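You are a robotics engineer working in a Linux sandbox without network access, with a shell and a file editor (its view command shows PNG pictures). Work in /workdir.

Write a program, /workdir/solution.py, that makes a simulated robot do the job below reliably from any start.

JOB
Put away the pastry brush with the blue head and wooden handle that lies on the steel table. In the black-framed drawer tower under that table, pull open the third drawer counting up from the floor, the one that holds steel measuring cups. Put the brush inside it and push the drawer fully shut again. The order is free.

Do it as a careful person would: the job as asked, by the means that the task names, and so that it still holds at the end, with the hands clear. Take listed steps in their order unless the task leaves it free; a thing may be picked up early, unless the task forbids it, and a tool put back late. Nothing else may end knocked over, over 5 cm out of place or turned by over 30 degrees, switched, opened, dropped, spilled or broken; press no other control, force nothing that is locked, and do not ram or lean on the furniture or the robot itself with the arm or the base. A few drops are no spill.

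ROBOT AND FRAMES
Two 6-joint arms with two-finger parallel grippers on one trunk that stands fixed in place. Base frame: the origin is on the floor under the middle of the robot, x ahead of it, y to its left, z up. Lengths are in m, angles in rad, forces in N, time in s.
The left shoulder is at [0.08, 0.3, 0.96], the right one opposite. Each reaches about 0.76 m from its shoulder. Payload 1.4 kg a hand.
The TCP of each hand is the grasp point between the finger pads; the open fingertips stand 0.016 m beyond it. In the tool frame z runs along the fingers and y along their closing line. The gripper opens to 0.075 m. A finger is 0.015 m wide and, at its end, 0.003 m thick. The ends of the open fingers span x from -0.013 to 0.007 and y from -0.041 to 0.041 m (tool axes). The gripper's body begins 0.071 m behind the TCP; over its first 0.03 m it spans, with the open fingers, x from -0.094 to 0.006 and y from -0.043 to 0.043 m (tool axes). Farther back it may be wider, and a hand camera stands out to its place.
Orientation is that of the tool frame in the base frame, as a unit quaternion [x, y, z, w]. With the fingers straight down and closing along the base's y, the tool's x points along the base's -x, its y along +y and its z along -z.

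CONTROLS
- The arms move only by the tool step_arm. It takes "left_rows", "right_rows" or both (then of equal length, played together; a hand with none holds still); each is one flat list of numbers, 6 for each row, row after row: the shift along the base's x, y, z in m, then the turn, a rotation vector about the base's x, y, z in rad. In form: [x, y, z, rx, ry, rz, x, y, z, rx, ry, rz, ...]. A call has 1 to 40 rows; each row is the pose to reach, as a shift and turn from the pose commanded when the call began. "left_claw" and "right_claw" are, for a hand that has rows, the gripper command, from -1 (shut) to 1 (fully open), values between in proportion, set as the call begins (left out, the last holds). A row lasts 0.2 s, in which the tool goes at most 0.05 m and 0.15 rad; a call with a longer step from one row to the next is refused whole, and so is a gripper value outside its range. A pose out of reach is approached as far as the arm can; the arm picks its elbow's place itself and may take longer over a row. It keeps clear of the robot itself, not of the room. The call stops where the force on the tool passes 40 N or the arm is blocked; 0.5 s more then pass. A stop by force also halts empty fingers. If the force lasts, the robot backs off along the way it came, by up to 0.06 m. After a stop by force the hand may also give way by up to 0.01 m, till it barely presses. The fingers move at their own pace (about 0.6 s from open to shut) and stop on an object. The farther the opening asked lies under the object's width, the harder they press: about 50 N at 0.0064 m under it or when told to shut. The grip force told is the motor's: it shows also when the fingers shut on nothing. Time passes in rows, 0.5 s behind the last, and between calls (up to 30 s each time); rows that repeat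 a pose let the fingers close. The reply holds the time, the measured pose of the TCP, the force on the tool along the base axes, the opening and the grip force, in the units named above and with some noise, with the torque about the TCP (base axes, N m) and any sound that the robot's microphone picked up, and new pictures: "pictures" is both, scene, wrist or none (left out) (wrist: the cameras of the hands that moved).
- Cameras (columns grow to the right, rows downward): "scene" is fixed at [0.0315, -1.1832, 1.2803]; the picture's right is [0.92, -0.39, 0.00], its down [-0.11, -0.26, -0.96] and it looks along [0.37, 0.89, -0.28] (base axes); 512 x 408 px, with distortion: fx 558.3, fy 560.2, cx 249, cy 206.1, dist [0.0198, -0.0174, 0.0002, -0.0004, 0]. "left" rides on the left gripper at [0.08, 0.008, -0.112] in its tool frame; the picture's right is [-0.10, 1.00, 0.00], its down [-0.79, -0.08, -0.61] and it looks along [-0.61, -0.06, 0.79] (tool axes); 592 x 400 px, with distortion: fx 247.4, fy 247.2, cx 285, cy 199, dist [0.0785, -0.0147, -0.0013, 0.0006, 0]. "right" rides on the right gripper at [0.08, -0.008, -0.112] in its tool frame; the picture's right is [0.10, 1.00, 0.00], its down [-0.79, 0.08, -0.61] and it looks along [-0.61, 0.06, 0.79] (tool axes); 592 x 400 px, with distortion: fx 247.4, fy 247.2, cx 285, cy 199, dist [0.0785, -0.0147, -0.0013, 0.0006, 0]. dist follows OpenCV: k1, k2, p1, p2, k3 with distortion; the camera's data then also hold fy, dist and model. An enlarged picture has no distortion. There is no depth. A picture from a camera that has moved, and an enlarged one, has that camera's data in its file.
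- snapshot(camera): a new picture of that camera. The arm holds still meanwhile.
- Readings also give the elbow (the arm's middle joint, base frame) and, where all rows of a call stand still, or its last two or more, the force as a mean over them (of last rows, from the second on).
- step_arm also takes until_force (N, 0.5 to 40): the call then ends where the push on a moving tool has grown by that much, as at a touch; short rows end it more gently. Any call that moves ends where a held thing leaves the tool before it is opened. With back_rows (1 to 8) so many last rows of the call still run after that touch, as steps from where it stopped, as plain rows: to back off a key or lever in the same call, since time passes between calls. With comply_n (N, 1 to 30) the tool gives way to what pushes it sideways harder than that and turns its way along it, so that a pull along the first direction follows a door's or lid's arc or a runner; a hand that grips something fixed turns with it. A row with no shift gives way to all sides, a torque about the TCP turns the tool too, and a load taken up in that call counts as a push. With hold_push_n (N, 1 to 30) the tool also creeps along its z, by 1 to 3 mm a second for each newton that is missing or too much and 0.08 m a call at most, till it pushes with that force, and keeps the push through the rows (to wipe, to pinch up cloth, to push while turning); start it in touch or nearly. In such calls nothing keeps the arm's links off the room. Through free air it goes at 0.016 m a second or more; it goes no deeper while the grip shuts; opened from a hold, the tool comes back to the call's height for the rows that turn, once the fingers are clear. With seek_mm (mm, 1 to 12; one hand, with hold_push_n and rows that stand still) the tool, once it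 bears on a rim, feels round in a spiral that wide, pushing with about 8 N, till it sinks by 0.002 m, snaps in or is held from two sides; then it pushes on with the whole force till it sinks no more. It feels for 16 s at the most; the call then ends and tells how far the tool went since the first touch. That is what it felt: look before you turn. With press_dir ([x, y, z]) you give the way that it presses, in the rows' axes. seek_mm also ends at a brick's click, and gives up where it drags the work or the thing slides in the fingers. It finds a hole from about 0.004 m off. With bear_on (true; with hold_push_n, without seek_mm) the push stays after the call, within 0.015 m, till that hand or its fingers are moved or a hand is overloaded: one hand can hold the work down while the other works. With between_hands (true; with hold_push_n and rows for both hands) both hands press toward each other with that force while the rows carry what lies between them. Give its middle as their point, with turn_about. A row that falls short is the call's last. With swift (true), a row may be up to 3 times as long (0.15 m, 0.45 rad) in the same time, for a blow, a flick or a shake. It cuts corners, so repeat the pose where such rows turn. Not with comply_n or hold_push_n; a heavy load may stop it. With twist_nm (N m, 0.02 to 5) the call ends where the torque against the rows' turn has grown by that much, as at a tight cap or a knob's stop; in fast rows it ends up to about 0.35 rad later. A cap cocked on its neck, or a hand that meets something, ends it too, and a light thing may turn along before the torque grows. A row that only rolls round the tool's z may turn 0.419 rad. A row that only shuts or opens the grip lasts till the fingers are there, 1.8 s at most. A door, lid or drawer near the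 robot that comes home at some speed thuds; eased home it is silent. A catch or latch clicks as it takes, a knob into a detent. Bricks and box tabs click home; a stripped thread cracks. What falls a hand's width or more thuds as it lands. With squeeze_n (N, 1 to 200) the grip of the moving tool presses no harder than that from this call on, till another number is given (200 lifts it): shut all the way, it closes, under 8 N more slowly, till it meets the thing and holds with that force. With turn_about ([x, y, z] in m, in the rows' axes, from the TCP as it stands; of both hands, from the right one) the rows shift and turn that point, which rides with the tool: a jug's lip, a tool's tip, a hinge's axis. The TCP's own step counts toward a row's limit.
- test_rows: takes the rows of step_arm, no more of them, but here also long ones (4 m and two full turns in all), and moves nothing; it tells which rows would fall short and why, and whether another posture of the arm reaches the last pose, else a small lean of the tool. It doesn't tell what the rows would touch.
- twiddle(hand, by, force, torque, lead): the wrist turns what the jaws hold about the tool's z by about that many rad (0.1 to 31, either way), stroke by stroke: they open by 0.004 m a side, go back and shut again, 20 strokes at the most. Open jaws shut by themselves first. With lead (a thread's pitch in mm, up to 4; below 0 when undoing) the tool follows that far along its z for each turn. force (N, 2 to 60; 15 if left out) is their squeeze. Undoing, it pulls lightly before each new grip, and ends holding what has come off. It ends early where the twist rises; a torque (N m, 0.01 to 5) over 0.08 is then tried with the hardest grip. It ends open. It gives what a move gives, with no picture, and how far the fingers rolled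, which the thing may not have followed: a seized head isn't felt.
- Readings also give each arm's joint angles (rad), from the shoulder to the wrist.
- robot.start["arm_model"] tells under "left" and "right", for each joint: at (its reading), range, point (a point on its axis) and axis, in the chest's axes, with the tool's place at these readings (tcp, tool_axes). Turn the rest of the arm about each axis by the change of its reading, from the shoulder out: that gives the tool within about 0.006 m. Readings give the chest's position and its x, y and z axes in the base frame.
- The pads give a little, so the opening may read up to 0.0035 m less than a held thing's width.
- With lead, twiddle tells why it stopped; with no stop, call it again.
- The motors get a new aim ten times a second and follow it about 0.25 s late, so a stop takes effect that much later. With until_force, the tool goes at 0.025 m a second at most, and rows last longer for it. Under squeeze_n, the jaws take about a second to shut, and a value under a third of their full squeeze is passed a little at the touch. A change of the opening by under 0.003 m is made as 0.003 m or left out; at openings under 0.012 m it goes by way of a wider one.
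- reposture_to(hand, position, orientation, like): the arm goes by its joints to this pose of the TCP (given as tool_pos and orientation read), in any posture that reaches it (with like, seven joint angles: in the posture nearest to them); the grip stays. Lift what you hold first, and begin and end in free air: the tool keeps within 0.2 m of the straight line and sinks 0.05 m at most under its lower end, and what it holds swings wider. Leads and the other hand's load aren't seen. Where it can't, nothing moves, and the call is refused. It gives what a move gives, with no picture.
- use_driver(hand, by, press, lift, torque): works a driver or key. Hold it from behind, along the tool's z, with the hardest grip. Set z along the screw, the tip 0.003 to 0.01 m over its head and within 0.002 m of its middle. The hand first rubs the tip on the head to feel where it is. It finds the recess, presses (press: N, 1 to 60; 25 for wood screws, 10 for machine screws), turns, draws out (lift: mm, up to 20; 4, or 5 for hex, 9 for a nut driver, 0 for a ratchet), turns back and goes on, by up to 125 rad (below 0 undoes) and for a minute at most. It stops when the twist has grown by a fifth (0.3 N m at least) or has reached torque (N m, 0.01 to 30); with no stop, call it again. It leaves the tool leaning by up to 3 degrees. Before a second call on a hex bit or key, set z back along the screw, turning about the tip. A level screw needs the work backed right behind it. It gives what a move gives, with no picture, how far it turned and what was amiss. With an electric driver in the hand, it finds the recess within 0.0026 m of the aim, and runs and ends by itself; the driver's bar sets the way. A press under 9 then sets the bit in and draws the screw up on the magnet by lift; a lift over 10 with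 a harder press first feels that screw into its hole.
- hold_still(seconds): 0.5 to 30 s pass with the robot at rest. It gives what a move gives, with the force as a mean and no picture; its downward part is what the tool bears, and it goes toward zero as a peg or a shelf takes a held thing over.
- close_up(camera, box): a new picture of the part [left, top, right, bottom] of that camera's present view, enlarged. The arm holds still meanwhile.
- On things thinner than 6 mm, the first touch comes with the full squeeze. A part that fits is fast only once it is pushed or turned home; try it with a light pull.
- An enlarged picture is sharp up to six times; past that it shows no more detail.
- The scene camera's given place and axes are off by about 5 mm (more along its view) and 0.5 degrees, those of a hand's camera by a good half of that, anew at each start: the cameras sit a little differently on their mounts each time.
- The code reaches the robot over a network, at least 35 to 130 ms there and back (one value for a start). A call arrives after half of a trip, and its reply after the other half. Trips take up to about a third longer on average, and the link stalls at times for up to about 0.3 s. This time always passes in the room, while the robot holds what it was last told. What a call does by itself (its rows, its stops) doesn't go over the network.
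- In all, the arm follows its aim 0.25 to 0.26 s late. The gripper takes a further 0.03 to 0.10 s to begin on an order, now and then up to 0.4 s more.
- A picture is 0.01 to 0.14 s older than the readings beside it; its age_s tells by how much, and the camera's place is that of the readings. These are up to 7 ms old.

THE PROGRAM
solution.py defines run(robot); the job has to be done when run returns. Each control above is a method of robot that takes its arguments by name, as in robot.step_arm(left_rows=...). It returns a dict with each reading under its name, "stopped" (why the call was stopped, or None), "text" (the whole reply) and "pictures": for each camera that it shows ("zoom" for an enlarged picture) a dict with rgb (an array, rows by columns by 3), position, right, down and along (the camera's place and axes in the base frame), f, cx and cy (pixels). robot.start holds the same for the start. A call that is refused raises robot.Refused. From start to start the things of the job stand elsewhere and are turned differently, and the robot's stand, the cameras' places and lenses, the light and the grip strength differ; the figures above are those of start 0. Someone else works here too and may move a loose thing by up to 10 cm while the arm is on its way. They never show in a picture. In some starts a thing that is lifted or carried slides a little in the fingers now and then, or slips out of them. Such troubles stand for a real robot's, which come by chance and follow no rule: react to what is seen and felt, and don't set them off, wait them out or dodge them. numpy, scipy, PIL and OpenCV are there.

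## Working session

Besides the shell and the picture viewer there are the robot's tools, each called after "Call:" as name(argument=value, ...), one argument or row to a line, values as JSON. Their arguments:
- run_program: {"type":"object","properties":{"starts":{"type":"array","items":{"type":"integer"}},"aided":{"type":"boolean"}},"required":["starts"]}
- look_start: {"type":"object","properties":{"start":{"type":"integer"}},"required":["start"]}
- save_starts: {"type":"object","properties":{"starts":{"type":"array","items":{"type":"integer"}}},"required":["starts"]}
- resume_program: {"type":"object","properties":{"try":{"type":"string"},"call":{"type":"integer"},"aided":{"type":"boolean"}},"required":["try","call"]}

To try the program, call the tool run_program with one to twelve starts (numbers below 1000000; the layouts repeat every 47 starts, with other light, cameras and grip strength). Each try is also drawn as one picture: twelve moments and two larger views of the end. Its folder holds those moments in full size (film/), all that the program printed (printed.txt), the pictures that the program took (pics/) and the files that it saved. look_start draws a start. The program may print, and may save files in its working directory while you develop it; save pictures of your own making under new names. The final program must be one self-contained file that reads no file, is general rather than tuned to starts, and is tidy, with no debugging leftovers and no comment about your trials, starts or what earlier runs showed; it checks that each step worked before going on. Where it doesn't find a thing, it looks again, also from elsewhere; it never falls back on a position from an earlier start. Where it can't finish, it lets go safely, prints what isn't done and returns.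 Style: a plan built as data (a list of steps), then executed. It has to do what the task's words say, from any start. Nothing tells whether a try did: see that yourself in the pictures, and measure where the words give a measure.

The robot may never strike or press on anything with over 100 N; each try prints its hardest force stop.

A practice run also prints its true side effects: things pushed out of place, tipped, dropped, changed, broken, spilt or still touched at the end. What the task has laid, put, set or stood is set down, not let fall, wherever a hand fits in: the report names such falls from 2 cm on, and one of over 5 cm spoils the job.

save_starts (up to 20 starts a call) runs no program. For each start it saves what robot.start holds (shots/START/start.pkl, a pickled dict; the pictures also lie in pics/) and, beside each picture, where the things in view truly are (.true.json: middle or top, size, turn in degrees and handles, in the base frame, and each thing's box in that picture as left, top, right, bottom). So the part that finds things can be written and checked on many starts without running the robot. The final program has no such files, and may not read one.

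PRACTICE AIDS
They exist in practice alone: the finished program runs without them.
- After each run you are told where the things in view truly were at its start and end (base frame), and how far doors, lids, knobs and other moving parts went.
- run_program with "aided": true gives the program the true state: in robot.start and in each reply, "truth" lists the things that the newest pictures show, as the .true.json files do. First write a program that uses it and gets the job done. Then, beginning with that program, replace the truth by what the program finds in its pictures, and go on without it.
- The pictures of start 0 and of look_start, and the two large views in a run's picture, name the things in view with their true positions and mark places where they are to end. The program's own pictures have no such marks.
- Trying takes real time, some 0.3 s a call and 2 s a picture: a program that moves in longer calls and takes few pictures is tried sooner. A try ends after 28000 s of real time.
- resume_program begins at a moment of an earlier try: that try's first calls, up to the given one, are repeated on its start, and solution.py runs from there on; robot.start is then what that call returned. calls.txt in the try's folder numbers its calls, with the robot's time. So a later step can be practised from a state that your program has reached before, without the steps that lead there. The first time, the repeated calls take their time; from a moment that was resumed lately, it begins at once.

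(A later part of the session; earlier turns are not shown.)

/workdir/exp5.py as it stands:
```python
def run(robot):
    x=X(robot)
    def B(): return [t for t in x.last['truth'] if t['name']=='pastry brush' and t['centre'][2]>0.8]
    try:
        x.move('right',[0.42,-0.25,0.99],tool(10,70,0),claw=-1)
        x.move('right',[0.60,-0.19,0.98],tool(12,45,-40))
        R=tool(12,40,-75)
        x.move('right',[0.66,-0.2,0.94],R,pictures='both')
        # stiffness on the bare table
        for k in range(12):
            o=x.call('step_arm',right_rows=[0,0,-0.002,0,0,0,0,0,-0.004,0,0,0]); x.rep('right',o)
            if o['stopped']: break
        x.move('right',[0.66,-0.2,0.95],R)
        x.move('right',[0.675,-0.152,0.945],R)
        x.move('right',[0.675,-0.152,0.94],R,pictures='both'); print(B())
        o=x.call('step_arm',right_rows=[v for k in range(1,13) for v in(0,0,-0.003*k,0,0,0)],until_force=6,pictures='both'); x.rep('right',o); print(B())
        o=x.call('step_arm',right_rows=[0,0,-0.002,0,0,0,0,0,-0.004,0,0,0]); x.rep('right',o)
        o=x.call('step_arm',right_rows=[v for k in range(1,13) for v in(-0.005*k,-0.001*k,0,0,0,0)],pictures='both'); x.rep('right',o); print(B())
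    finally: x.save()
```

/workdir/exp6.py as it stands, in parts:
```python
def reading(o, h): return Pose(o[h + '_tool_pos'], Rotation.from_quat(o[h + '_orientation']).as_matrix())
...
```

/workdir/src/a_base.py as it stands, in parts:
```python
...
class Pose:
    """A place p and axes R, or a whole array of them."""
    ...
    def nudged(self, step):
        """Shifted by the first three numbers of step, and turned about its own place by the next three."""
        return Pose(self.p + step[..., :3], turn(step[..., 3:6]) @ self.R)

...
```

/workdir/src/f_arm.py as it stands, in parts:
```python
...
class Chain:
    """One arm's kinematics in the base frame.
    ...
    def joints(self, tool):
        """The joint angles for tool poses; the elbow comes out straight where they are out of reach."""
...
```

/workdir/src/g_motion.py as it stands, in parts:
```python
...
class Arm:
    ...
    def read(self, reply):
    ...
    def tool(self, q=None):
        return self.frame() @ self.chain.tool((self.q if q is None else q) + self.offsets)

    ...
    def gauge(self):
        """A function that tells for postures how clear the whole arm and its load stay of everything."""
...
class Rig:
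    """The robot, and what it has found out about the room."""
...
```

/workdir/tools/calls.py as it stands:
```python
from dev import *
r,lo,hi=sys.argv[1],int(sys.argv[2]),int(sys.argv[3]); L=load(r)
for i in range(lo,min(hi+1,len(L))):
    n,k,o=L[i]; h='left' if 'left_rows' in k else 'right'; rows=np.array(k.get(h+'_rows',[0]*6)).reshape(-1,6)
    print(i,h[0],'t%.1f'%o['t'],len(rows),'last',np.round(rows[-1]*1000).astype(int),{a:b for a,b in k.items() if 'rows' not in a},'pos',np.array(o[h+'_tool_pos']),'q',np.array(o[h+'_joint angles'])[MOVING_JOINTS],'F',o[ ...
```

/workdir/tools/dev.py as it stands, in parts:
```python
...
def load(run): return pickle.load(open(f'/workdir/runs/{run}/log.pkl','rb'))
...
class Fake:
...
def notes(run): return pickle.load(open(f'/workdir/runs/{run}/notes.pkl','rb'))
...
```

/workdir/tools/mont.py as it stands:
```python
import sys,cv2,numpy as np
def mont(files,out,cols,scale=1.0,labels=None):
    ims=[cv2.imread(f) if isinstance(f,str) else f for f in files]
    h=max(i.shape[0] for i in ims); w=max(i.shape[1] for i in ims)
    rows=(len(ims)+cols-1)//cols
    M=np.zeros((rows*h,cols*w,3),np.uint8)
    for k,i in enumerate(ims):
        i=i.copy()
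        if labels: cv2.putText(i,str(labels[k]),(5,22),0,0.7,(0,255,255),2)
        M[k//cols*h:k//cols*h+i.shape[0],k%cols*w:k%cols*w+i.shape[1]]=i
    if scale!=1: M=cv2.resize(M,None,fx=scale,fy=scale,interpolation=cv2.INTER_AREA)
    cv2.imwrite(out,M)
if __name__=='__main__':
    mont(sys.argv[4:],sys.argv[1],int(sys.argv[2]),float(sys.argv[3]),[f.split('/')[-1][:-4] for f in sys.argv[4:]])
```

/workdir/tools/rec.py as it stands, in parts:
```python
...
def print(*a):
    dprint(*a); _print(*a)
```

```bash
cd /workdir/tools; sed -n '/== pick up/,$p' ../runs/022_start83/dbg.txt | cut -c1-190 | head -60; python notes.py 4 0.65 held,down,close,tower 022_start83:34:110
```

```text
== pick up the brush 31
brush [ 0.009  -0.0299  0.8996] 63.87881845460582 ('true', array([ 0.0038, -0.0225,  0.906 ]), 64, 0)
 pinch right station -0.075 pitch/skew/tilt [50.  0.  0.]
  close 65 0.98 0.17311949750609584 [ 0.697   6.4081 -2.9457  0.5127 -0.2916 -0.0932]
  touch [ 0.4087  0.8249 -0.2452  0.3611  0.2474  0.183 ] [ 1.6027 -0.3892  3.8   ] elbow 0.9582234143913186
  closed 0.0164 0.017036363636363634
== lay the brush in the drawer 45
  grip 22 0.92 True [  3.5793  -0.6208   1.3868  -0.5812 -17.9332  -0.7093] 0.0164 ('true', array([-0.0162, -0.0287,  0.957 ]), 64, 1)
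place 0.0051 [ 0.1569 -0.0187  0.5314] [0.7509 8.7413 1.104 ] [-0.1382 -0.0009  1.    ]
  sight right 1 70 0.84 0.2633 [ 5.1858  0.4376 -3.4748 -0.2173 -0.683   0.9272]
  grip 16 1.0 True [-7.3339 -0.0992 -1.5502 -0.1315 17.108  -0.0042] 0.0164 ('true', array([-0.1255, -0.0197,  0.668 ]), 4, 4)
place 0.0125 [ 0.1546 -0.0093  0.5292] [3.6338 7.2575 0.4335] [-0.2255 -0.0099  1.    ]
  sight right 1 71 0.84 0.2633 [ 4.4548  1.1697 -3.7463 -0.3699 -0.2751 -0.1577]
  grip 24 0.92 True [-10.8487  -0.7319   3.8235  -0.113  -18.3007  -0.2317] 0.0164 ('true', array([-0.144 , -0.0156,  0.652 ]), 5, 10)
place -0.0014 [ 0.0329 -0.0262  0.5209] [91.456   1.9153  1.4193] [ 0.0006 -0.0393  1.    ]
Could not lay the brush in the drawer: there is no room for the hand as it holds the brush.
== see that the brush lies inside 50
Could not see that the brush lies inside: the brush is not to be seen in the drawer.
== find room beside the measuring cups 50
Could not find room beside the measuring cups: stopped in row 6 (right hand): the arm was blocked; the commanded pose is now the measured one.
== pull the third drawer open 52
stroke left [-0.024  0.     0.59 ] 0 0.0 [10. 70.] 0.035
Could not pull the third drawer open: stopped in row 4 (right hand): the arm was blocked; the commanded pose is now the measured one.
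== find the drawer tower 53
  sight left 1 81 0.9 0.2653 [-1.5801 12.4368  0.8059 -0.1061 -0.2403  0.0226]
  sight left 16 78 0.78 0.2653 [-5.404  -0.2186 -2.9932 -0.0213 -1.5487 -1.5714]
Could not find the drawer tower: the right hand does not make out the tower from near by.
== find the drawer tower 61
  sight left 1 87 0.94 0.2604 [ 0.1774 -2.4727  0.1748 -0.2005 -0.0854  0.8456]
  sight left 1 77 0.87 0.2605 [-1.4118  1.9809 -4.2328  0.0108 -1.2132 -0.6977]
Could not find the drawer tower: the right hand does not make out the tower from near by.
== find the drawer tower 68
  sight left 1 75 0.83 0.2605 [ 0.5343 -2.475   1.3063 -0.2583  0.2426  0.8028]
  sight left 1 78 0.89 0.2606 [-1.464   1.8745 -4.1949  0.0013 -1.1519 -0.6543]
Could not find the drawer tower: the right hand does not make out the tower from near by.
== find the drawer tower 75
  sight left 1 81 0.9 0.2655 [ 0.7435  9.6031  1.9143 -0.0069  0.3924  0.2433]
  sight left 2 80 0.8 0.2565 [-3.5649 -0.3947 -1.9847 -0.0996 -1.0738 -1.2155]
Could not find the drawer tower: the right hand does not make out the tower from near by.
== put the brush back on the table 82
Could not put the brush back on the table: the brush is not to be seen on the table.
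== push the drawer shut 105
stroke right [ 0.    -0.115  0.59 ] 1 0.0 [20. 70.] 0.035
  feel 13 3 [37.298   3.0316  7.1867  1.7653 -0.1988  1.3205] [-14.193   -1.7575   6.4   ]  [-0.0]
  sight right 1 147 0.83 0.0015 [ 1.9968  4.3889 -0.6552 -0.1384  0.3717 -0.2988]
== take the hands away 127
Not done: the brush is not in the drawer.
```

View /workdir/view/a.png

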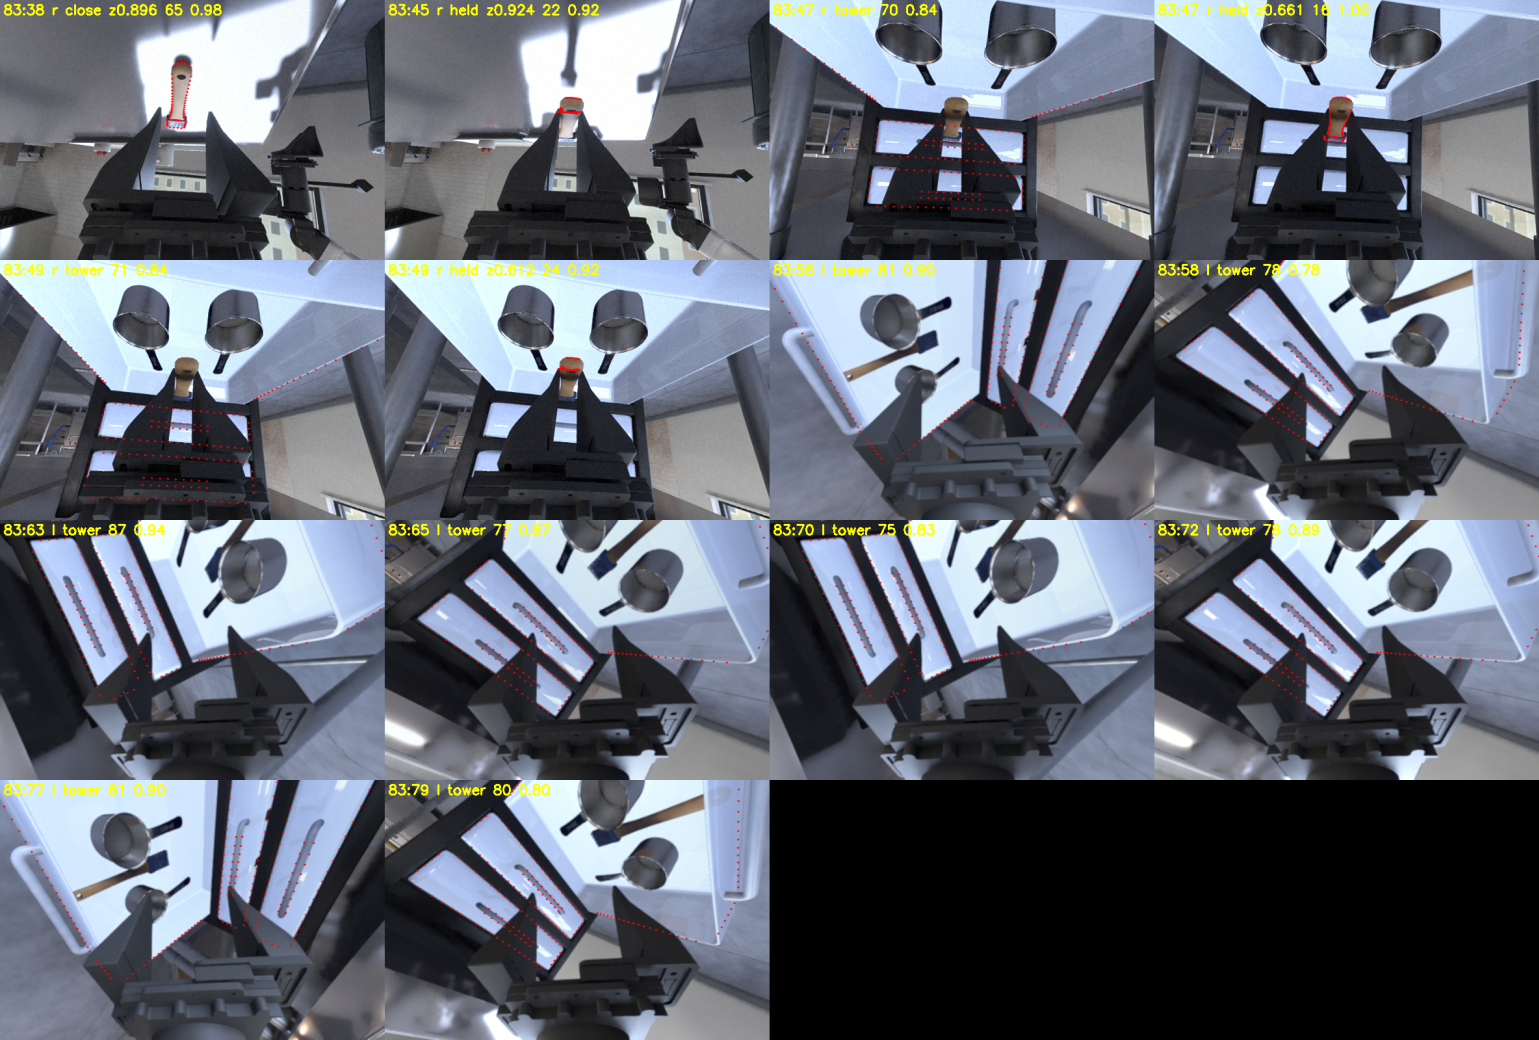

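```bash
cd /workdir/tools; python calls.py 022_start83 45 55 | cut -c1-250; cat > q.py <<'EOF'
from dev import *
L=load('022_start83'); ch=Chain(L[0][2],'right')
n=[n for n in notes('022_start83') if n['tag']=='held'][-1]; rig=Rig(Fake(L[0][2])); rig.tower=Pose(*n['tower']); a=rig.arms[1]; a.offsets=n['off']; a.drift=n['drift']; rig.slide=0.263
for i in (49,50,51,52):
    a.read(L[i][2]); print(i,a.tool().p,a.tool().R[:,2],a.tool().R[:,0],np.degrees(a.q), a.gauge()(a.q[None]), L[i][2]['text'][-420:].replace('\n',';'))
a.read(L[50][2]); rows=np.array(L[51][1]['right_rows']).reshape(-1,6); P=a.reading.nudged(rows); q=ch.joints(P); print(np.c_[a.tool(q).p,np.degrees(q),a.gauge()(q)][:16])
EOF
python q.py; ls ../runs/022_start83/film
```

```text
45 r t123.5 1 last [0 0 0 0 0 0] {'pictures': 'wrist'} pos [ 0.567 -0.116  0.975] q [ 0.222  0.784  0.852  0.995  1.    -0.621] F [-0.2, 0.0, -2.3] w 0.0164 55.3  
46 r t133.4 31 last [ -150    86  -304    90   -45 -1121] {} pos [ 0.408 -0.028  0.678] q [ 0.777  0.922  2.094 -0.539  2.042  0.705] F [0.3, 1.4, 0.2] w 0.0164 54.9  
47 r t134.2 1 last [0 0 0 0 0 0] {'pictures': 'wrist'} pos [ 0.409 -0.028  0.678] q [ 0.777  0.922  2.094 -0.539  2.044  0.705] F [0.7, 0.4, 0.4] w 0.0164 55.0  
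48 r t138.7 6 last [-17  12   6   3 265  59] {} pos [ 0.394 -0.024  0.681] q [ 0.75   0.883  1.965 -0.176  1.901  0.747] F [-0.4, 0.3, -2.4] w 0.0164 54.9  
49 r t139.5 1 last [0 0 0 0 0 0] {'pictures': 'wrist'} pos [ 0.394 -0.023  0.681] q [ 0.75   0.883  1.965 -0.176  1.901  0.747] F [-1.7, -0.1, -3.1] w 0.0164 55.3  
50 r t143.7 3 last [0 0 0 0 0 0] {'right_claw': 1.0} pos [ 0.394 -0.023  0.682] q [ 0.749  0.881  1.963 -0.176  1.897  0.749] F [0.0, 1.2, -2.4] w 0.075 0.0  
51 r t145.6 14 last [   0 -285  202 -101  554   77] {} pos [ 0.4   -0.102  0.725] q [0.564 0.756 1.871 0.276 1.782 0.49 ] F [-4.0, -2.1, 0.9] w 0.075 0.1 stopped in row 6 (right hand): the arm was blocked; the comm 
52 r t148.9 11 last [  -1 -202  164   61  296  -53] {} pos [ 0.387 -0.128  0.75 ] q [0.515 0.702 1.836 0.475 1.74  0.401] F [-0.1, -0.4, 1.2] w 0.075 0.0 stopped in row 4 (right hand): the arm was blocked; the comm 
53 r t151.5 10 last [  12 -176  139   95  173 -107] {} pos [ 0.398 -0.3    0.883] q [-0.002  0.463  1.642  1.026  1.566 -0.007] F [-0.1, 0.6, -0.9] w 0.075 0.1  
54 l t152.7 3 last [0 0 0 0 0 0] {'left_claw': 1.0} pos [0.392 0.299 0.885] q [-0.002  0.469  1.628  1.066  1.562 -0.007] F [0.7, 0.2, -0.9] w 0.075 0.0  
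55 l t158.3 21 last [   28  -276  -161   647  -609 -1449] {} pos [0.42  0.025 0.726] q [ 0.929  0.935  1.85  -0.138  2.21  -0.764] F [-1.6, 2.4, 2.1] w 0.075 0.0  
49 [-0.22  -0.018  0.675] [ 0.543  0.019 -0.839] [-0.838 -0.053 -0.544] [ 43.004  50.604 112.6   -10.205  18.846  42.74 ] [0.042] t_force: [-1.7, -0.1, -3.1];right_mean force: [-0.91, 0.13, -2.58];right_moment: [-0.04, -0.01, 0.02];right_gripper_width: 0.0164;right_grip_force: 55.3;right_joint angles: [0.75, 0.883, 0.0, 1.965, -0.176, 1.901, 0.747];right_elbow: [0.2238, -0.147, 1.1281];right joints allow a turn about the tool's z of: [1.222, -2.967];chest position: [0.0, 0.0, 0.96];chest axes: [[1.0, 0.0, 0.0], [0.0, 1.0, 0.0], [0.0, 0.0, 1.0]]
50 [-0.219 -0.017  0.675] [ 0.544  0.022 -0.839] [-0.838 -0.05  -0.544] [ 42.959  50.523 112.567 -10.236  18.685  42.828] [0.043] : [0.0, 1.2, -2.4];right_mean force: [0.13, 0.56, -3.12];right_moment: [-0.02, 0.07, 0.02];right_gripper_width: 0.075;right_grip_force: 0.0;right_joint angles: [0.749, 0.881, 0.0, 1.963, -0.176, 1.897, 0.749];right_elbow: [0.2241, -0.1478, 1.128];right joints allow a turn about the tool's z of: [1.222, -2.967];chest position: [0.0, 0.0, 0.96];chest axes: [[1.0, 0.0, 0.0], [0.0, 1.0, 0.0], [0.0, 0.0, 1.0]];heard: thud
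51 [-0.214 -0.096  0.721] [ 0.313 -0.094 -0.945] [-0.936 -0.198 -0.291] [ 32.376  43.315 107.199  15.722  12.183  28.114] [-0.007] joint angles: [0.564, 0.756, 0.0, 1.871, 0.276, 1.782, 0.49];right_elbow: [0.2301, -0.1921, 1.152];right joints allow a turn about the tool's z of: [1.571, -2.618];the right forearm leant on something, up to 18 N;chest position: [0.0, 0.0, 0.96];chest axes: [[1.0, 0.0, 0.0], [0.0, 1.0, 0.0], [0.0, 0.0, 1.0]];stops so far: 1;stopped in row 6 (right hand): the arm was blocked; the commanded pose is now the measured one
52 [-0.227 -0.122  0.746] [ 0.196 -0.126 -0.972] [-0.955 -0.249 -0.16 ] [ 29.484  40.187 105.237  27.21    9.777  22.973] [-0.007] joint angles: [0.515, 0.702, 0.0, 1.836, 0.475, 1.74, 0.401];right_elbow: [0.226, -0.2061, 1.1621];right joints allow a turn about the tool's z of: [1.571, -2.618];the right forearm leant on something, up to 22 N;chest position: [0.0, 0.0, 0.96];chest axes: [[1.0, 0.0, 0.0], [0.0, 1.0, 0.0], [0.0, 0.0, 1.0]];stops so far: 2;stopped in row 4 (right hand): the arm was blocked; the commanded pose is now the measured one
[[ -0.214  -0.028   0.681  41.078  49.52  111.805  -7.184  17.533  40.602   0.039]
 [ -0.201  -0.054   0.695  36.905  47.209 110.082  -0.616  15.854  36.442   0.015]
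 [ -0.191  -0.081   0.711  32.816  44.935 108.404   5.817  14.212  32.363  -0.007]
 [ -0.184  -0.108   0.728  28.801  42.692 106.766  12.132  12.603  28.356  -0.018]
 [ -0.18   -0.135   0.745  24.85   40.474 105.165  18.346  11.023  24.412  -0.024]
 [ -0.179  -0.162   0.764  20.953  38.277 103.593  24.474   9.467  20.522  -0.032]
 [ -0.18   -0.189   0.782  17.101  36.096 102.046  30.532   7.93   16.677  -0.033]
 [ -0.185  -0.215   0.802  13.285  33.928 100.519  36.534   6.41   12.869  -0.025]
 [ -0.191  -0.24    0.822   9.497  31.769  99.005  42.495   4.903   9.089  -0.021]
 [ -0.201  -0.263   0.842   5.728  29.615  97.5    48.428   3.404   5.33   -0.011]
 [ -0.212  -0.285   0.863   1.971  27.464  95.999  54.346   1.912   1.585   0.006]
 [ -0.219  -0.296   0.874   0.094  26.389  95.248  57.304   1.166  -0.286   0.014]
 [ -0.222  -0.301   0.879  -0.845  25.851  94.872  58.783   0.794  -1.221   0.018]
 [ -0.222  -0.301   0.879  -0.845  25.851  94.872  58.783   0.794  -1.221   0.018]]
00_0s.png
01_21s.png
02_44s.png
03_67s.png
04_101s.png
05_123s.png
06_144s.png
07_175s.png
08_211s.png
09_253s.png
10_311s.png
11_352s.png
```

```bash
cd /workdir; ls; ls src tools old; wc -l src/*; cat tools/build.sh; cat tools/ed.py
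```

```text
__pycache__
exp1.py
exp2.py
exp3.py
exp4.py
exp5.py
exp6.py
exp7.py
exp8.py
exp9.py
old
pics
runs
shots
solution.py
src
start0
tools
view
old:
solution_015.py
src_012
src_013
src_015
src_019
src_021

src:
a_base.py
b_view.py
c_tower.py
d_brush.py
e_cups.py
f_arm.py
g_motion.py
h_drawer.py
i_grips.py
j_fetch.py
k_place.py
l_plan.py

tools:
aik.py
ba.py
ba2.py
ba3.py
ba4.py
build.sh
bv.pkl
bviews.py
calls.py
cam.py
dev.py
dq.pkl
dv.pkl
dv2.pkl
dviews.py
e1.py
ed.py
held.pkl
held.py
kin.py
land.pkl
mont.py
notes.py
off.pkl
pics.py
pl.pkl
pullplan.py
q.py
rec.py
show.py
t_aim.py
t_aim2.py
t_along.py
t_arm.py
t_brush.py
t_cal.py
t_cov.py
t_cups.py
t_dec.py
t_dq.py
t_dq2.py
t_dq3.py
t_dv.py
t_err.py
t_hand.py
t_held.py
t_land.py
t_list.py
t_pl.py
t_pl2.py
t_place.py
t_reach.py
t_rect.py
t_route.py
t_stroke.py
t_stroke2.py
t_tower.py
t_tune.py
t_wide.py
tab.py
top.pkl
xlib.py
  130 src/a_base.py
  111 src/b_view.py
  142 src/c_tower.py
  105 src/d_brush.py
   40 src/e_cups.py
  147 src/f_arm.py
  307 src/g_motion.py
  198 src/h_drawer.py
  100 src/i_grips.py
  229 src/j_fetch.py
   80 src/k_place.py
   60 src/l_plan.py
 1649 total
#!/bin/bash
# usage: build.sh [experiment file]; "final" leaves the recorder and the debug lines out
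cd /workdir
if [ "$1" = final ]; then cat src/*.py | grep -v '#dbg' > solution.py; else cat src/*.py $1 tools/rec.py | sed '/#dbg/s/print(/dprint(/g' > solution.py; fi
python -m py_compile solution.py && wc -l solution.py
def sub(p,a,b,cnt=1):
    p='/workdir/src/'+p; s=open(p).read(); assert s.count(a)>=1,(p,a); open(p,'w').write(s.replace(a,b,cnt))
def between(p,a,b,new):
    p='/workdir/src/'+p; s=open(p).read(); i=s.index(a); j=s.index(b,i) if b else len(s); open(p,'w').write(s[:i]+new+s[j:])
```

```bash
cd /workdir; cat src/a_base.py src/b_view.py src/c_tower.py
```

```text
"""Put the pastry brush into the third drawer of the tower and shut the drawer.

The arms' readings are off by up to a centimetre and several degrees, so every close move
is aimed from a hand picture: a model of the tower, the brush or the open drawer is fitted
to the picture, which tells where the hand truly is relative to that thing.

Places are given in the tower's frame: origin on the floor under the middle of its front,
x into the tower, y to its left, z up.
"""
from collections import namedtuple
from itertools import combinations, product

import cv2
import numpy as np
from scipy.ndimage import map_coordinates
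from scipy.optimize import least_squares
from scipy.spatial.transform import Rotation

EX, EY, EZ = np.eye(3)
SIDE = {"left": 1, "right": -1}

# The furniture's measures (m).
FRONT_HALF, FRAME_HALF, FRAME_PROUD = 0.153, 0.1575, 0.004
FRONT_SPANS = [(0.049, 0.266), (0.2925, 0.488), (0.5145, 0.620), (0.6465, 0.7155), (0.7413, 0.810)]
BAR_HEIGHTS = [0.235, 0.458, 0.590, 0.685, 0.780]
BAR_OUT, BAR_RADIUS, BAR_HALF = 0.024, 0.005, 0.075
THIRD = 2
DRAWER_FLOOR, DRAWER_RIM, DRAWER_WALL = 0.518, 0.615, 0.006
TABLE_TOP, TABLE_UNDER, TABLE_FRONT, TABLE_RIGHT, TABLE_LEFT = 0.90, 0.845, -0.143, -0.325, 0.44


class Trouble(Exception):
    """A step did not work; the message says what was seen or felt."""


class Slip(Trouble):
    """The brush left this arm's fingers."""

    def __init__(self, arm):
        super().__init__("the brush slipped out of the fingers")
        self.arm = arm


# ---------------------------------------------------------------- geometry

def turn(vector):
    return Rotation.from_rotvec(vector).as_matrix()


def turn_of(matrix):
    return Rotation.from_matrix(matrix).as_rotvec()


def euler(order, *angles):
    """Rotation matrices from intrinsic turns; the angles broadcast against each other."""
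    angles = np.stack(np.broadcast_arrays(*angles), -1).astype(float)
    flat = Rotation.from_euler(order, angles.reshape(-1, len(order))).as_matrix()
    return flat.reshape(angles.shape[:-1] + (3, 3))


def unit(v):
    return v / (np.linalg.norm(v, axis=-1, keepdims=True) + 1e-12)


def wrap(angle):
    return (angle + np.pi) % (2 * np.pi) - np.pi


def grid(*axes):
    return [a.ravel() for a in np.meshgrid(*axes, indexing="ij")]


class Pose:
    """A place p and axes R, or a whole array of them."""

    def __init__(self, p, R=np.eye(3)):
        self.p, self.R = np.asarray(p, float), np.asarray(R, float)
        if self.p.shape[:-1] != self.R.shape[:-2]:
            self.p, self.R = np.broadcast_arrays(self.p[..., None], self.R)
            self.p = self.p[..., 0]

    def __matmul__(self, other):
        return Pose(self.p + (self.R @ other.p[..., None])[..., 0], self.R @ other.R)

    def __getitem__(self, index):
        return Pose(self.p[index], self.R[index])

    def inverse(self):
        R = np.swapaxes(self.R, -1, -2)
        return Pose(-(R @ self.p[..., None])[..., 0], R)

    def place(self, points):
        return points @ np.swapaxes(self.R, -1, -2) + self.p[..., None, :]

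    def shifted(self, shift):
        return Pose(self.p + shift, self.R)

    def backed(self, distance):
        return Pose(self.p - distance * self.R[..., 2], self.R)

    def nudged(self, step):
        """Shifted by the first three numbers of step, and turned about its own place by the next three."""
        return Pose(self.p + step[..., :3], turn(step[..., 3:6]) @ self.R)

    def step_to(self, other):
        return np.concatenate([other.p - self.p, turn_of(other.R @ np.swapaxes(self.R, -1, -2))], -1)

    @property
    def yaw(self):
        return np.arctan2(self.R[..., 1, 0], self.R[..., 0, 0])


ORIGIN = Pose(np.zeros(3))


def flat_pose(x, y, z, yaw):
    return Pose(np.stack(np.broadcast_arrays(x, y, z), -1), euler("Z", yaw))


def solve(misfit, x, spread, soft, rounds=3):
    """Robust least squares; spread is how far each unknown is expected to lie from zero."""
    x, spread = np.array(x, float), np.asarray(spread, float)
    for _ in range(rounds):
        r = misfit(x)
        J = np.stack([(misfit(x + 1e-5 * e) - r) / 1e-5 for e in np.eye(len(x))], 1)
        weight = 1 / (soft ** 2 + r ** 2)
        normal = J.T @ (J * weight[:, None]) + np.diag(spread ** -2.0)
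        x -= np.linalg.solve(normal, J.T @ (weight * r) + x / spread ** 2)
    return x


# ---------------------------------------------------------------- pictures

FINGER = np.array([  # tool x, distance from the pad, tool z
    [0.007, 0, 0.016], [0.007, 0.003, 0.016], [-0.008, 0, 0.016], [-0.008, 0.003, 0.016],
    [0.004, 0, -0.058], [0.004, 0.026, -0.056], [-0.062, 0, -0.040], [-0.094, 0, -0.058],
    [-0.094, 0.026, -0.058], [0.004, 0.026, -0.071], [-0.094, 0.026, -0.071]])
RAIL = np.stack(grid([-0.094, 0.006], [-0.043, 0.043], [-0.066, -0.095]), 1)


def finger(side, opening):
    return (FINGER + [0, opening / 2, 0]) * [1, side, 1]


class View:
    """A picture, its lens, and where its camera sits on the hand."""

    def __init__(self, picture, tool, opening):
        self.rgb = np.asarray(picture["rgb"])
        self.focal = np.array([picture["f"], picture.get("fy", picture["f"])])
        self.centre = np.array([picture["cx"], picture["cy"]])
        self.dist = np.array(picture.get("dist", np.zeros(5)), float)
        axes = np.c_[picture["right"], picture["down"], picture["along"]]
        camera = Pose(picture["position"], Rotation.from_matrix(axes).as_matrix())
        self.tool, self.opening, self.mount = tool, opening, tool.inverse() @ camera
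        smooth = cv2.GaussianBlur(self.rgb.astype(np.float32), (0, 0), 0.7)
        self.grey, self.warmth = smooth.mean(2), smooth[..., 0] - smooth[..., 2]
        self.tint = cv2.GaussianBlur(self.warmth / (self.grey + 20), (0, 0), 1.0)
        self.tint -= np.median(self.tint)
        self.free = self._beside_gripper()

    def _beside_gripper(self):
        covered = np.zeros(self.grey.shape, np.uint8)
        fingers = [finger(s, self.opening) for s in (1, -1)]
        for part in fingers + [np.vstack([RAIL] + [f[-2:] for f in fingers])]:
            hull = cv2.convexHull(self.project(part, ORIGIN).astype(np.int32))
            cv2.fillConvexPoly(covered, hull, 1)
        return cv2.dilate(covered, cv2.getStructuringElement(cv2.MORPH_ELLIPSE, (15, 15))) == 0

    def project(self, points, tool):
        camera = tool @ self.mount
        q = (points - camera.p) @ camera.R
        depth = np.maximum(q[..., 2], 1e-3)
        x, y = q[..., 0] / depth, q[..., 1] / depth
        r2 = np.minimum(x * x + y * y, 3.0)
        k1, k2, p1, p2, k3 = self.dist
        gain = 1 + r2 * (k1 + r2 * (k2 + r2 * k3))
        bent = np.stack([x * gain + 2 * p1 * x * y + p2 * (r2 + 2 * x * x),
                         y * gain + p1 * (r2 + 2 * y * y) + 2 * p2 * x * y], -1)
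        return bent * self.focal + self.centre

    def on_level(self, pixels, tool, height):
        """Where the rays through these pixels meet a level plane (nan if they never do)."""
        camera = tool @ self.mount
        lens = np.array([[self.focal[0], 0, self.centre[0]], [0, self.focal[1], self.centre[1]], [0, 0, 1]])
        plain = cv2.undistortPoints(np.asarray(pixels, float).reshape(-1, 1, 2), lens, self.dist)[:, 0]
        rays = np.c_[plain, np.ones(len(plain))] @ camera.R.T
        length = (height - camera.p[2]) / rays[:, 2]
        return camera.p + rays * np.where(length > 0, length, np.nan)[:, None]

    def shows(self, pixels):
        """Which pixels lie in the picture and beside the gripper."""
        rows, columns = self.free.shape
        u, v = pixels[..., 0], pixels[..., 1]
        inside = (u > 2) & (u < columns - 3) & (v > 2) & (v < rows - 3)
        return inside & self.free[np.clip(v, 0, rows - 1).astype(int), np.clip(u, 0, columns - 1).astype(int)]

    @staticmethod
    def sample(image, pixels):
        return map_coordinates(image, [pixels[..., 1], pixels[..., 0]], order=1, mode="nearest")

    def edges(self, image, outline, tool, reach):
        """Look across each outline point for the steepest fall of image, going outward.

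        An outline is (points, directions along it, directions outward). Gives the pixels
        found, the outward normals in the picture and the height of each fall.
        """
        points, along, outward = outline
        at = self.project(points, tool)
        tangent = unit(self.project(points + 1e-4 * along, tool) - at)
        normal = np.c_[-tangent[:, 1], tangent[:, 0]]
        normal *= np.sign(np.sum(normal * (self.project(points + 1e-4 * outward, tool) - at), 1))[:, None]
        steps = np.arange(-reach - 1, reach + 1.01, 0.25)
        values = self.sample(image, at[:, None] + steps[:, None] * normal[:, None])
        fall = values[:, :-8] - values[:, 8:]
        best = np.argmax(fall * (1 - 0.3 * (steps[4:-4] / reach) ** 2), 1)
        height = fall[np.arange(len(at)), best] * (best > 0) * (best < fall.shape[1] - 1)
        return at + steps[best + 4][:, None] * normal, normal, height


def track(view, image, model, x, spread, reaches, least):
    """Fit unknowns x so that an outline lies on the picture's edges.

    model(x) gives (tool pose, outline, which points should show). Gives the fitted x and,
    for each point, whether it should show and whether it lies on an edge.
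    """
    for reach in reaches:
        tool, outline, open_to_view = model(x)
        found, normal, height = view.edges(image, outline, tool, reach)
        expected = open_to_view & view.shows(view.project(outline[0], tool))
        used = expected & (height > least) & view.shows(found)

        def misfit(y):
            moved_tool, moved, _ = model(y)
            return np.sum((view.project(moved[0][used], moved_tool) - found[used]) * normal[used], 1)

        x = solve(misfit, x, spread, max(0.8, reach / 3), 2)
    fits = used.copy()
    fits[used] = np.abs(misfit(x)) < 1.5
    return x, expected, fits


# ---------------------------------------------------------------- the tower

# The tool's true pose, how far the third drawer stands out, and the number and share of edge points that fit.
TowerFit = namedtuple("TowerFit", "tool slide count share")


def front_edges(eye):
    """Rows (drawer, whether it slides with it, point, along, outward) for the white fronts and their bars.

    Above a front and on its near side the white reaches to the black frame.
    """
    rows = []
    for k, (low, high) in enumerate(FRONT_SPANS):
        for y in np.linspace(-0.135, 0.135, 19):
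            rows += [(k, 1, 0, y, low, *EY, *-EZ), (k, 0, 0, y, high, *EY, *EZ)]
        for side in (1, -1):
            near = side * eye[1] > FRONT_HALF
            x, y = (-FRAME_PROUD, side * FRAME_HALF) if near else (0, side * FRONT_HALF)
            rows += [(k, not near, x, y, z, *EZ, *side * EY) for z in np.arange(low + 0.015, high - 0.012, 0.012)]
            bar = np.array([-BAR_OUT, 0, BAR_HEIGHTS[k]])
            across = side * unit(np.cross(EY, bar - eye))
            rows += [(k, 1, *(bar + BAR_RADIUS * across + y * EY), *EY, *-across)
                     for y in np.linspace(-0.055, 0.055, 9)]
    return np.array(rows, float)


def drawer_edges(eye, slide):
    """The same rows for the silhouette of the third drawer where it stands out; all but its rim is rounded."""
    low, high = np.array([-0.002, -FRONT_HALF, FRONT_SPANS[THIRD][0]]), np.array([slide, FRONT_HALF, DRAWER_RIM])
    faces = [(-EX, low), (EY, high), (-EY, low), (EZ, high), (-EZ, low)]
    eye, rows = eye + slide * EX, []
    for (a, on_a), (b, on_b) in combinations(faces, 2):
        along = np.abs(np.cross(a, b))
        if along.any() and ((eye - on_a) @ a > 0) != ((eye - on_b) @ b > 0):
            corner = np.abs(a) * on_a + np.abs(b) * on_b
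            normal = unit(np.cross(along, corner - eye))
            normal *= np.sign(normal @ (a + b))
            corner += (0 if (a + b)[2] > 0 else 0.005) * (normal - a - b)
            rows += [(THIRD, 1, *(corner + s * along), *along, *normal)
                     for s in np.arange(low @ along + 0.02, high @ along - 0.02, 0.012)]
    return np.array(rows, float).reshape(-1, 11)


def cup_edges(eye, slide, cups):
    """The same rows for the silhouettes of the cups' bowls in the open drawer."""
    rows = []
    for (x, y, radius), angle in product(cups, np.radians(range(0, 360, 18))):
        if radius == CUP_RADIUS:
            out = np.array([np.cos(angle), np.sin(angle), 0])
            radius, z = (CUP_FOOT, DRAWER_FLOOR) if out @ (eye - [x, y, 0]) > radius else (radius, CUP_TOP)
            point = [x, y, z] + radius * out
            if not any(hidden_by(wall, point, eye) for wall in drawer_walls(slide)):
                rows.append((THIRD, 1, *(point + slide * EX), *np.cross(EZ, out), *-out))
    return np.array(rows, float).reshape(-1, 11)


def hidden_by(box, points, eye):
    """Which points a box (low corner, high corner) hides from the eye."""
    shares = np.array([(corner - eye) / (points - eye + 1e-9) for corner in box])
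    return np.maximum(shares.min(0).max(-1), 0) < np.minimum(shares.max(0).min(-1), 0.99)


def behind_table(points, eye):
    return hidden_by(table_boxes()[0], points, eye)


def fit_tower(view, guess, slide, spread, reaches, cups=()):
    """Refine a guess of the tool's pose and the drawer's slide; spread is for those seven numbers."""
    eye = (guess @ view.mount).p
    rows = front_edges(eye)
    if slide > 0.05:
        rows = rows[(rows[:, 0] != THIRD) & ~hidden_by(drawer_block(slide)[0], rows[:, 2:5], eye)]
        rows = np.vstack([rows, drawer_edges(eye, slide), cup_edges(eye, slide, cups)])
    points, along, outward = rows[:, 2:5], rows[:, 5:8], rows[:, 8:]
    pulled = np.outer((rows[:, 0] == THIRD) * rows[:, 1], -EX)
    shown = ~behind_table(points + slide * pulled, eye)
    is_bar = points[:, 0] < -0.01
    least = np.where(is_bar, 0.05, 0.12) * np.percentile(view.grey, 97)

    def model(x):
        return guess.nudged(x), (points + (slide + x[6]) * pulled, along, outward), shown

    x, expected, fits = track(view, view.grey, model, np.zeros(7), spread, reaches, least)
    count = fits[~is_bar].sum()
    return TowerFit(guess.nudged(x), slide + x[6], count, count / max(expected[~is_bar].sum(), 1))


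def rough_poses(view, guess, chance):
    """Of many tool poses scattered widely round a guess, those that best lay the fronts on white and the frame on black."""
    eye = (guess @ view.mount).p
    rows = front_edges(eye)
    rows = rows[(rows[:, 2] > -0.01) & ~behind_table(rows[:, 2:5], eye)][::2]
    tools = guess.nudged(chance.normal(size=(2500, 6)) * np.repeat([0.018, 0.09], 3))
    inside, outside = (view.project(tools.inverse().place(rows[:, 2:5] + away * rows[:, 8:]), ORIGIN)
                       for away in (-0.012, 0.012))
    contrast = (view.sample(view.grey, inside) - view.sample(view.grey, outside)) / np.percentile(view.grey, 97)
    scores = np.sum(np.clip(contrast, -0.4, 0.4) * view.shows(inside) * view.shows(outside), 1)
    return [tools[k] for k in np.argsort(-scores)[:4]]


def bright_quadrangles(view):
    """The corners of bright four-sided patches that lie wholly in view."""
    found = []
    for share in (0.45, 0.6, 0.75):
        bright = (view.grey > share * np.percentile(view.grey, 99)).astype(np.uint8)
        for contour in cv2.findContours(bright, cv2.RETR_EXTERNAL, cv2.CHAIN_APPROX_SIMPLE)[0]:
            hull = cv2.convexHull(contour)
            corners = cv2.approxPolyDP(hull, 0.025 * cv2.arcLength(hull, True), True)[:, 0].astype(float)
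            if (len(corners) == 4 and cv2.contourArea(contour) > max(300, 0.75 * cv2.contourArea(hull))
                    and view.shows(corners).all()
                    and all(np.linalg.norm(corners.mean(0) - c.mean(0)) > 4 for c in found)):
                found.append(corners)
    return found


def search_tower(view):
    """Try each bright patch as each drawer front; gives a list of the best fit, if there is one."""
    fits = []
    for corners in bright_quadrangles(view):
        for low, high in FRONT_SPANS:
            front = np.array([[0, FRONT_HALF, low], [0, -FRONT_HALF, low],
                              [0, -FRONT_HALF, high], [0, FRONT_HALF, high]])
            for pixels in (np.roll(c, k, 0) for c in (corners, corners[::-1]) for k in range(4)):
                rough = view.on_level(pixels, view.tool, front[:, 2])
                across = (rough[0] + rough[3] - rough[1] - rough[2]) / 2
                if not (across[1] > 0.05 and 0.2 < np.linalg.norm(across) < 0.45
                        and np.linalg.norm((rough[0] + rough[1] - rough[2] - rough[3])[:2]) < 0.2):
                    continue
                middle = rough.mean(0)
                start = flat_pose(*middle[:2], 0, np.arctan2(-across[0], across[1])).inverse() @ view.tool
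                x = solve(lambda x: (view.project(front, start.nudged(x)) - pixels).ravel(),
                          np.zeros(6), [0.2, 0.2, 0.01, 0.05, 0.05, 0.5], 2.0, 6)
                if np.abs(view.project(front, start.nudged(x)) - pixels).max() > 6:
                    continue
                fit = fit_tower(view, start.nudged(x), 0, [0.05, 0.05, 0.01, 0.05, 0.05, 0.1, 1e-4],
                                (8, 6, 4, 3, 2))
                tilt, rise = np.linalg.norm(fit.tool.R[2] - view.tool.R[2]), fit.tool.p[2] - view.tool.p[2]
                if fit.count > 70 and fit.share > 0.55 and tilt < 0.2 and abs(rise) < 0.04:
                    fits.append(fit)
    return sorted(fits, key=lambda fit: fit.count)[-1:]
```

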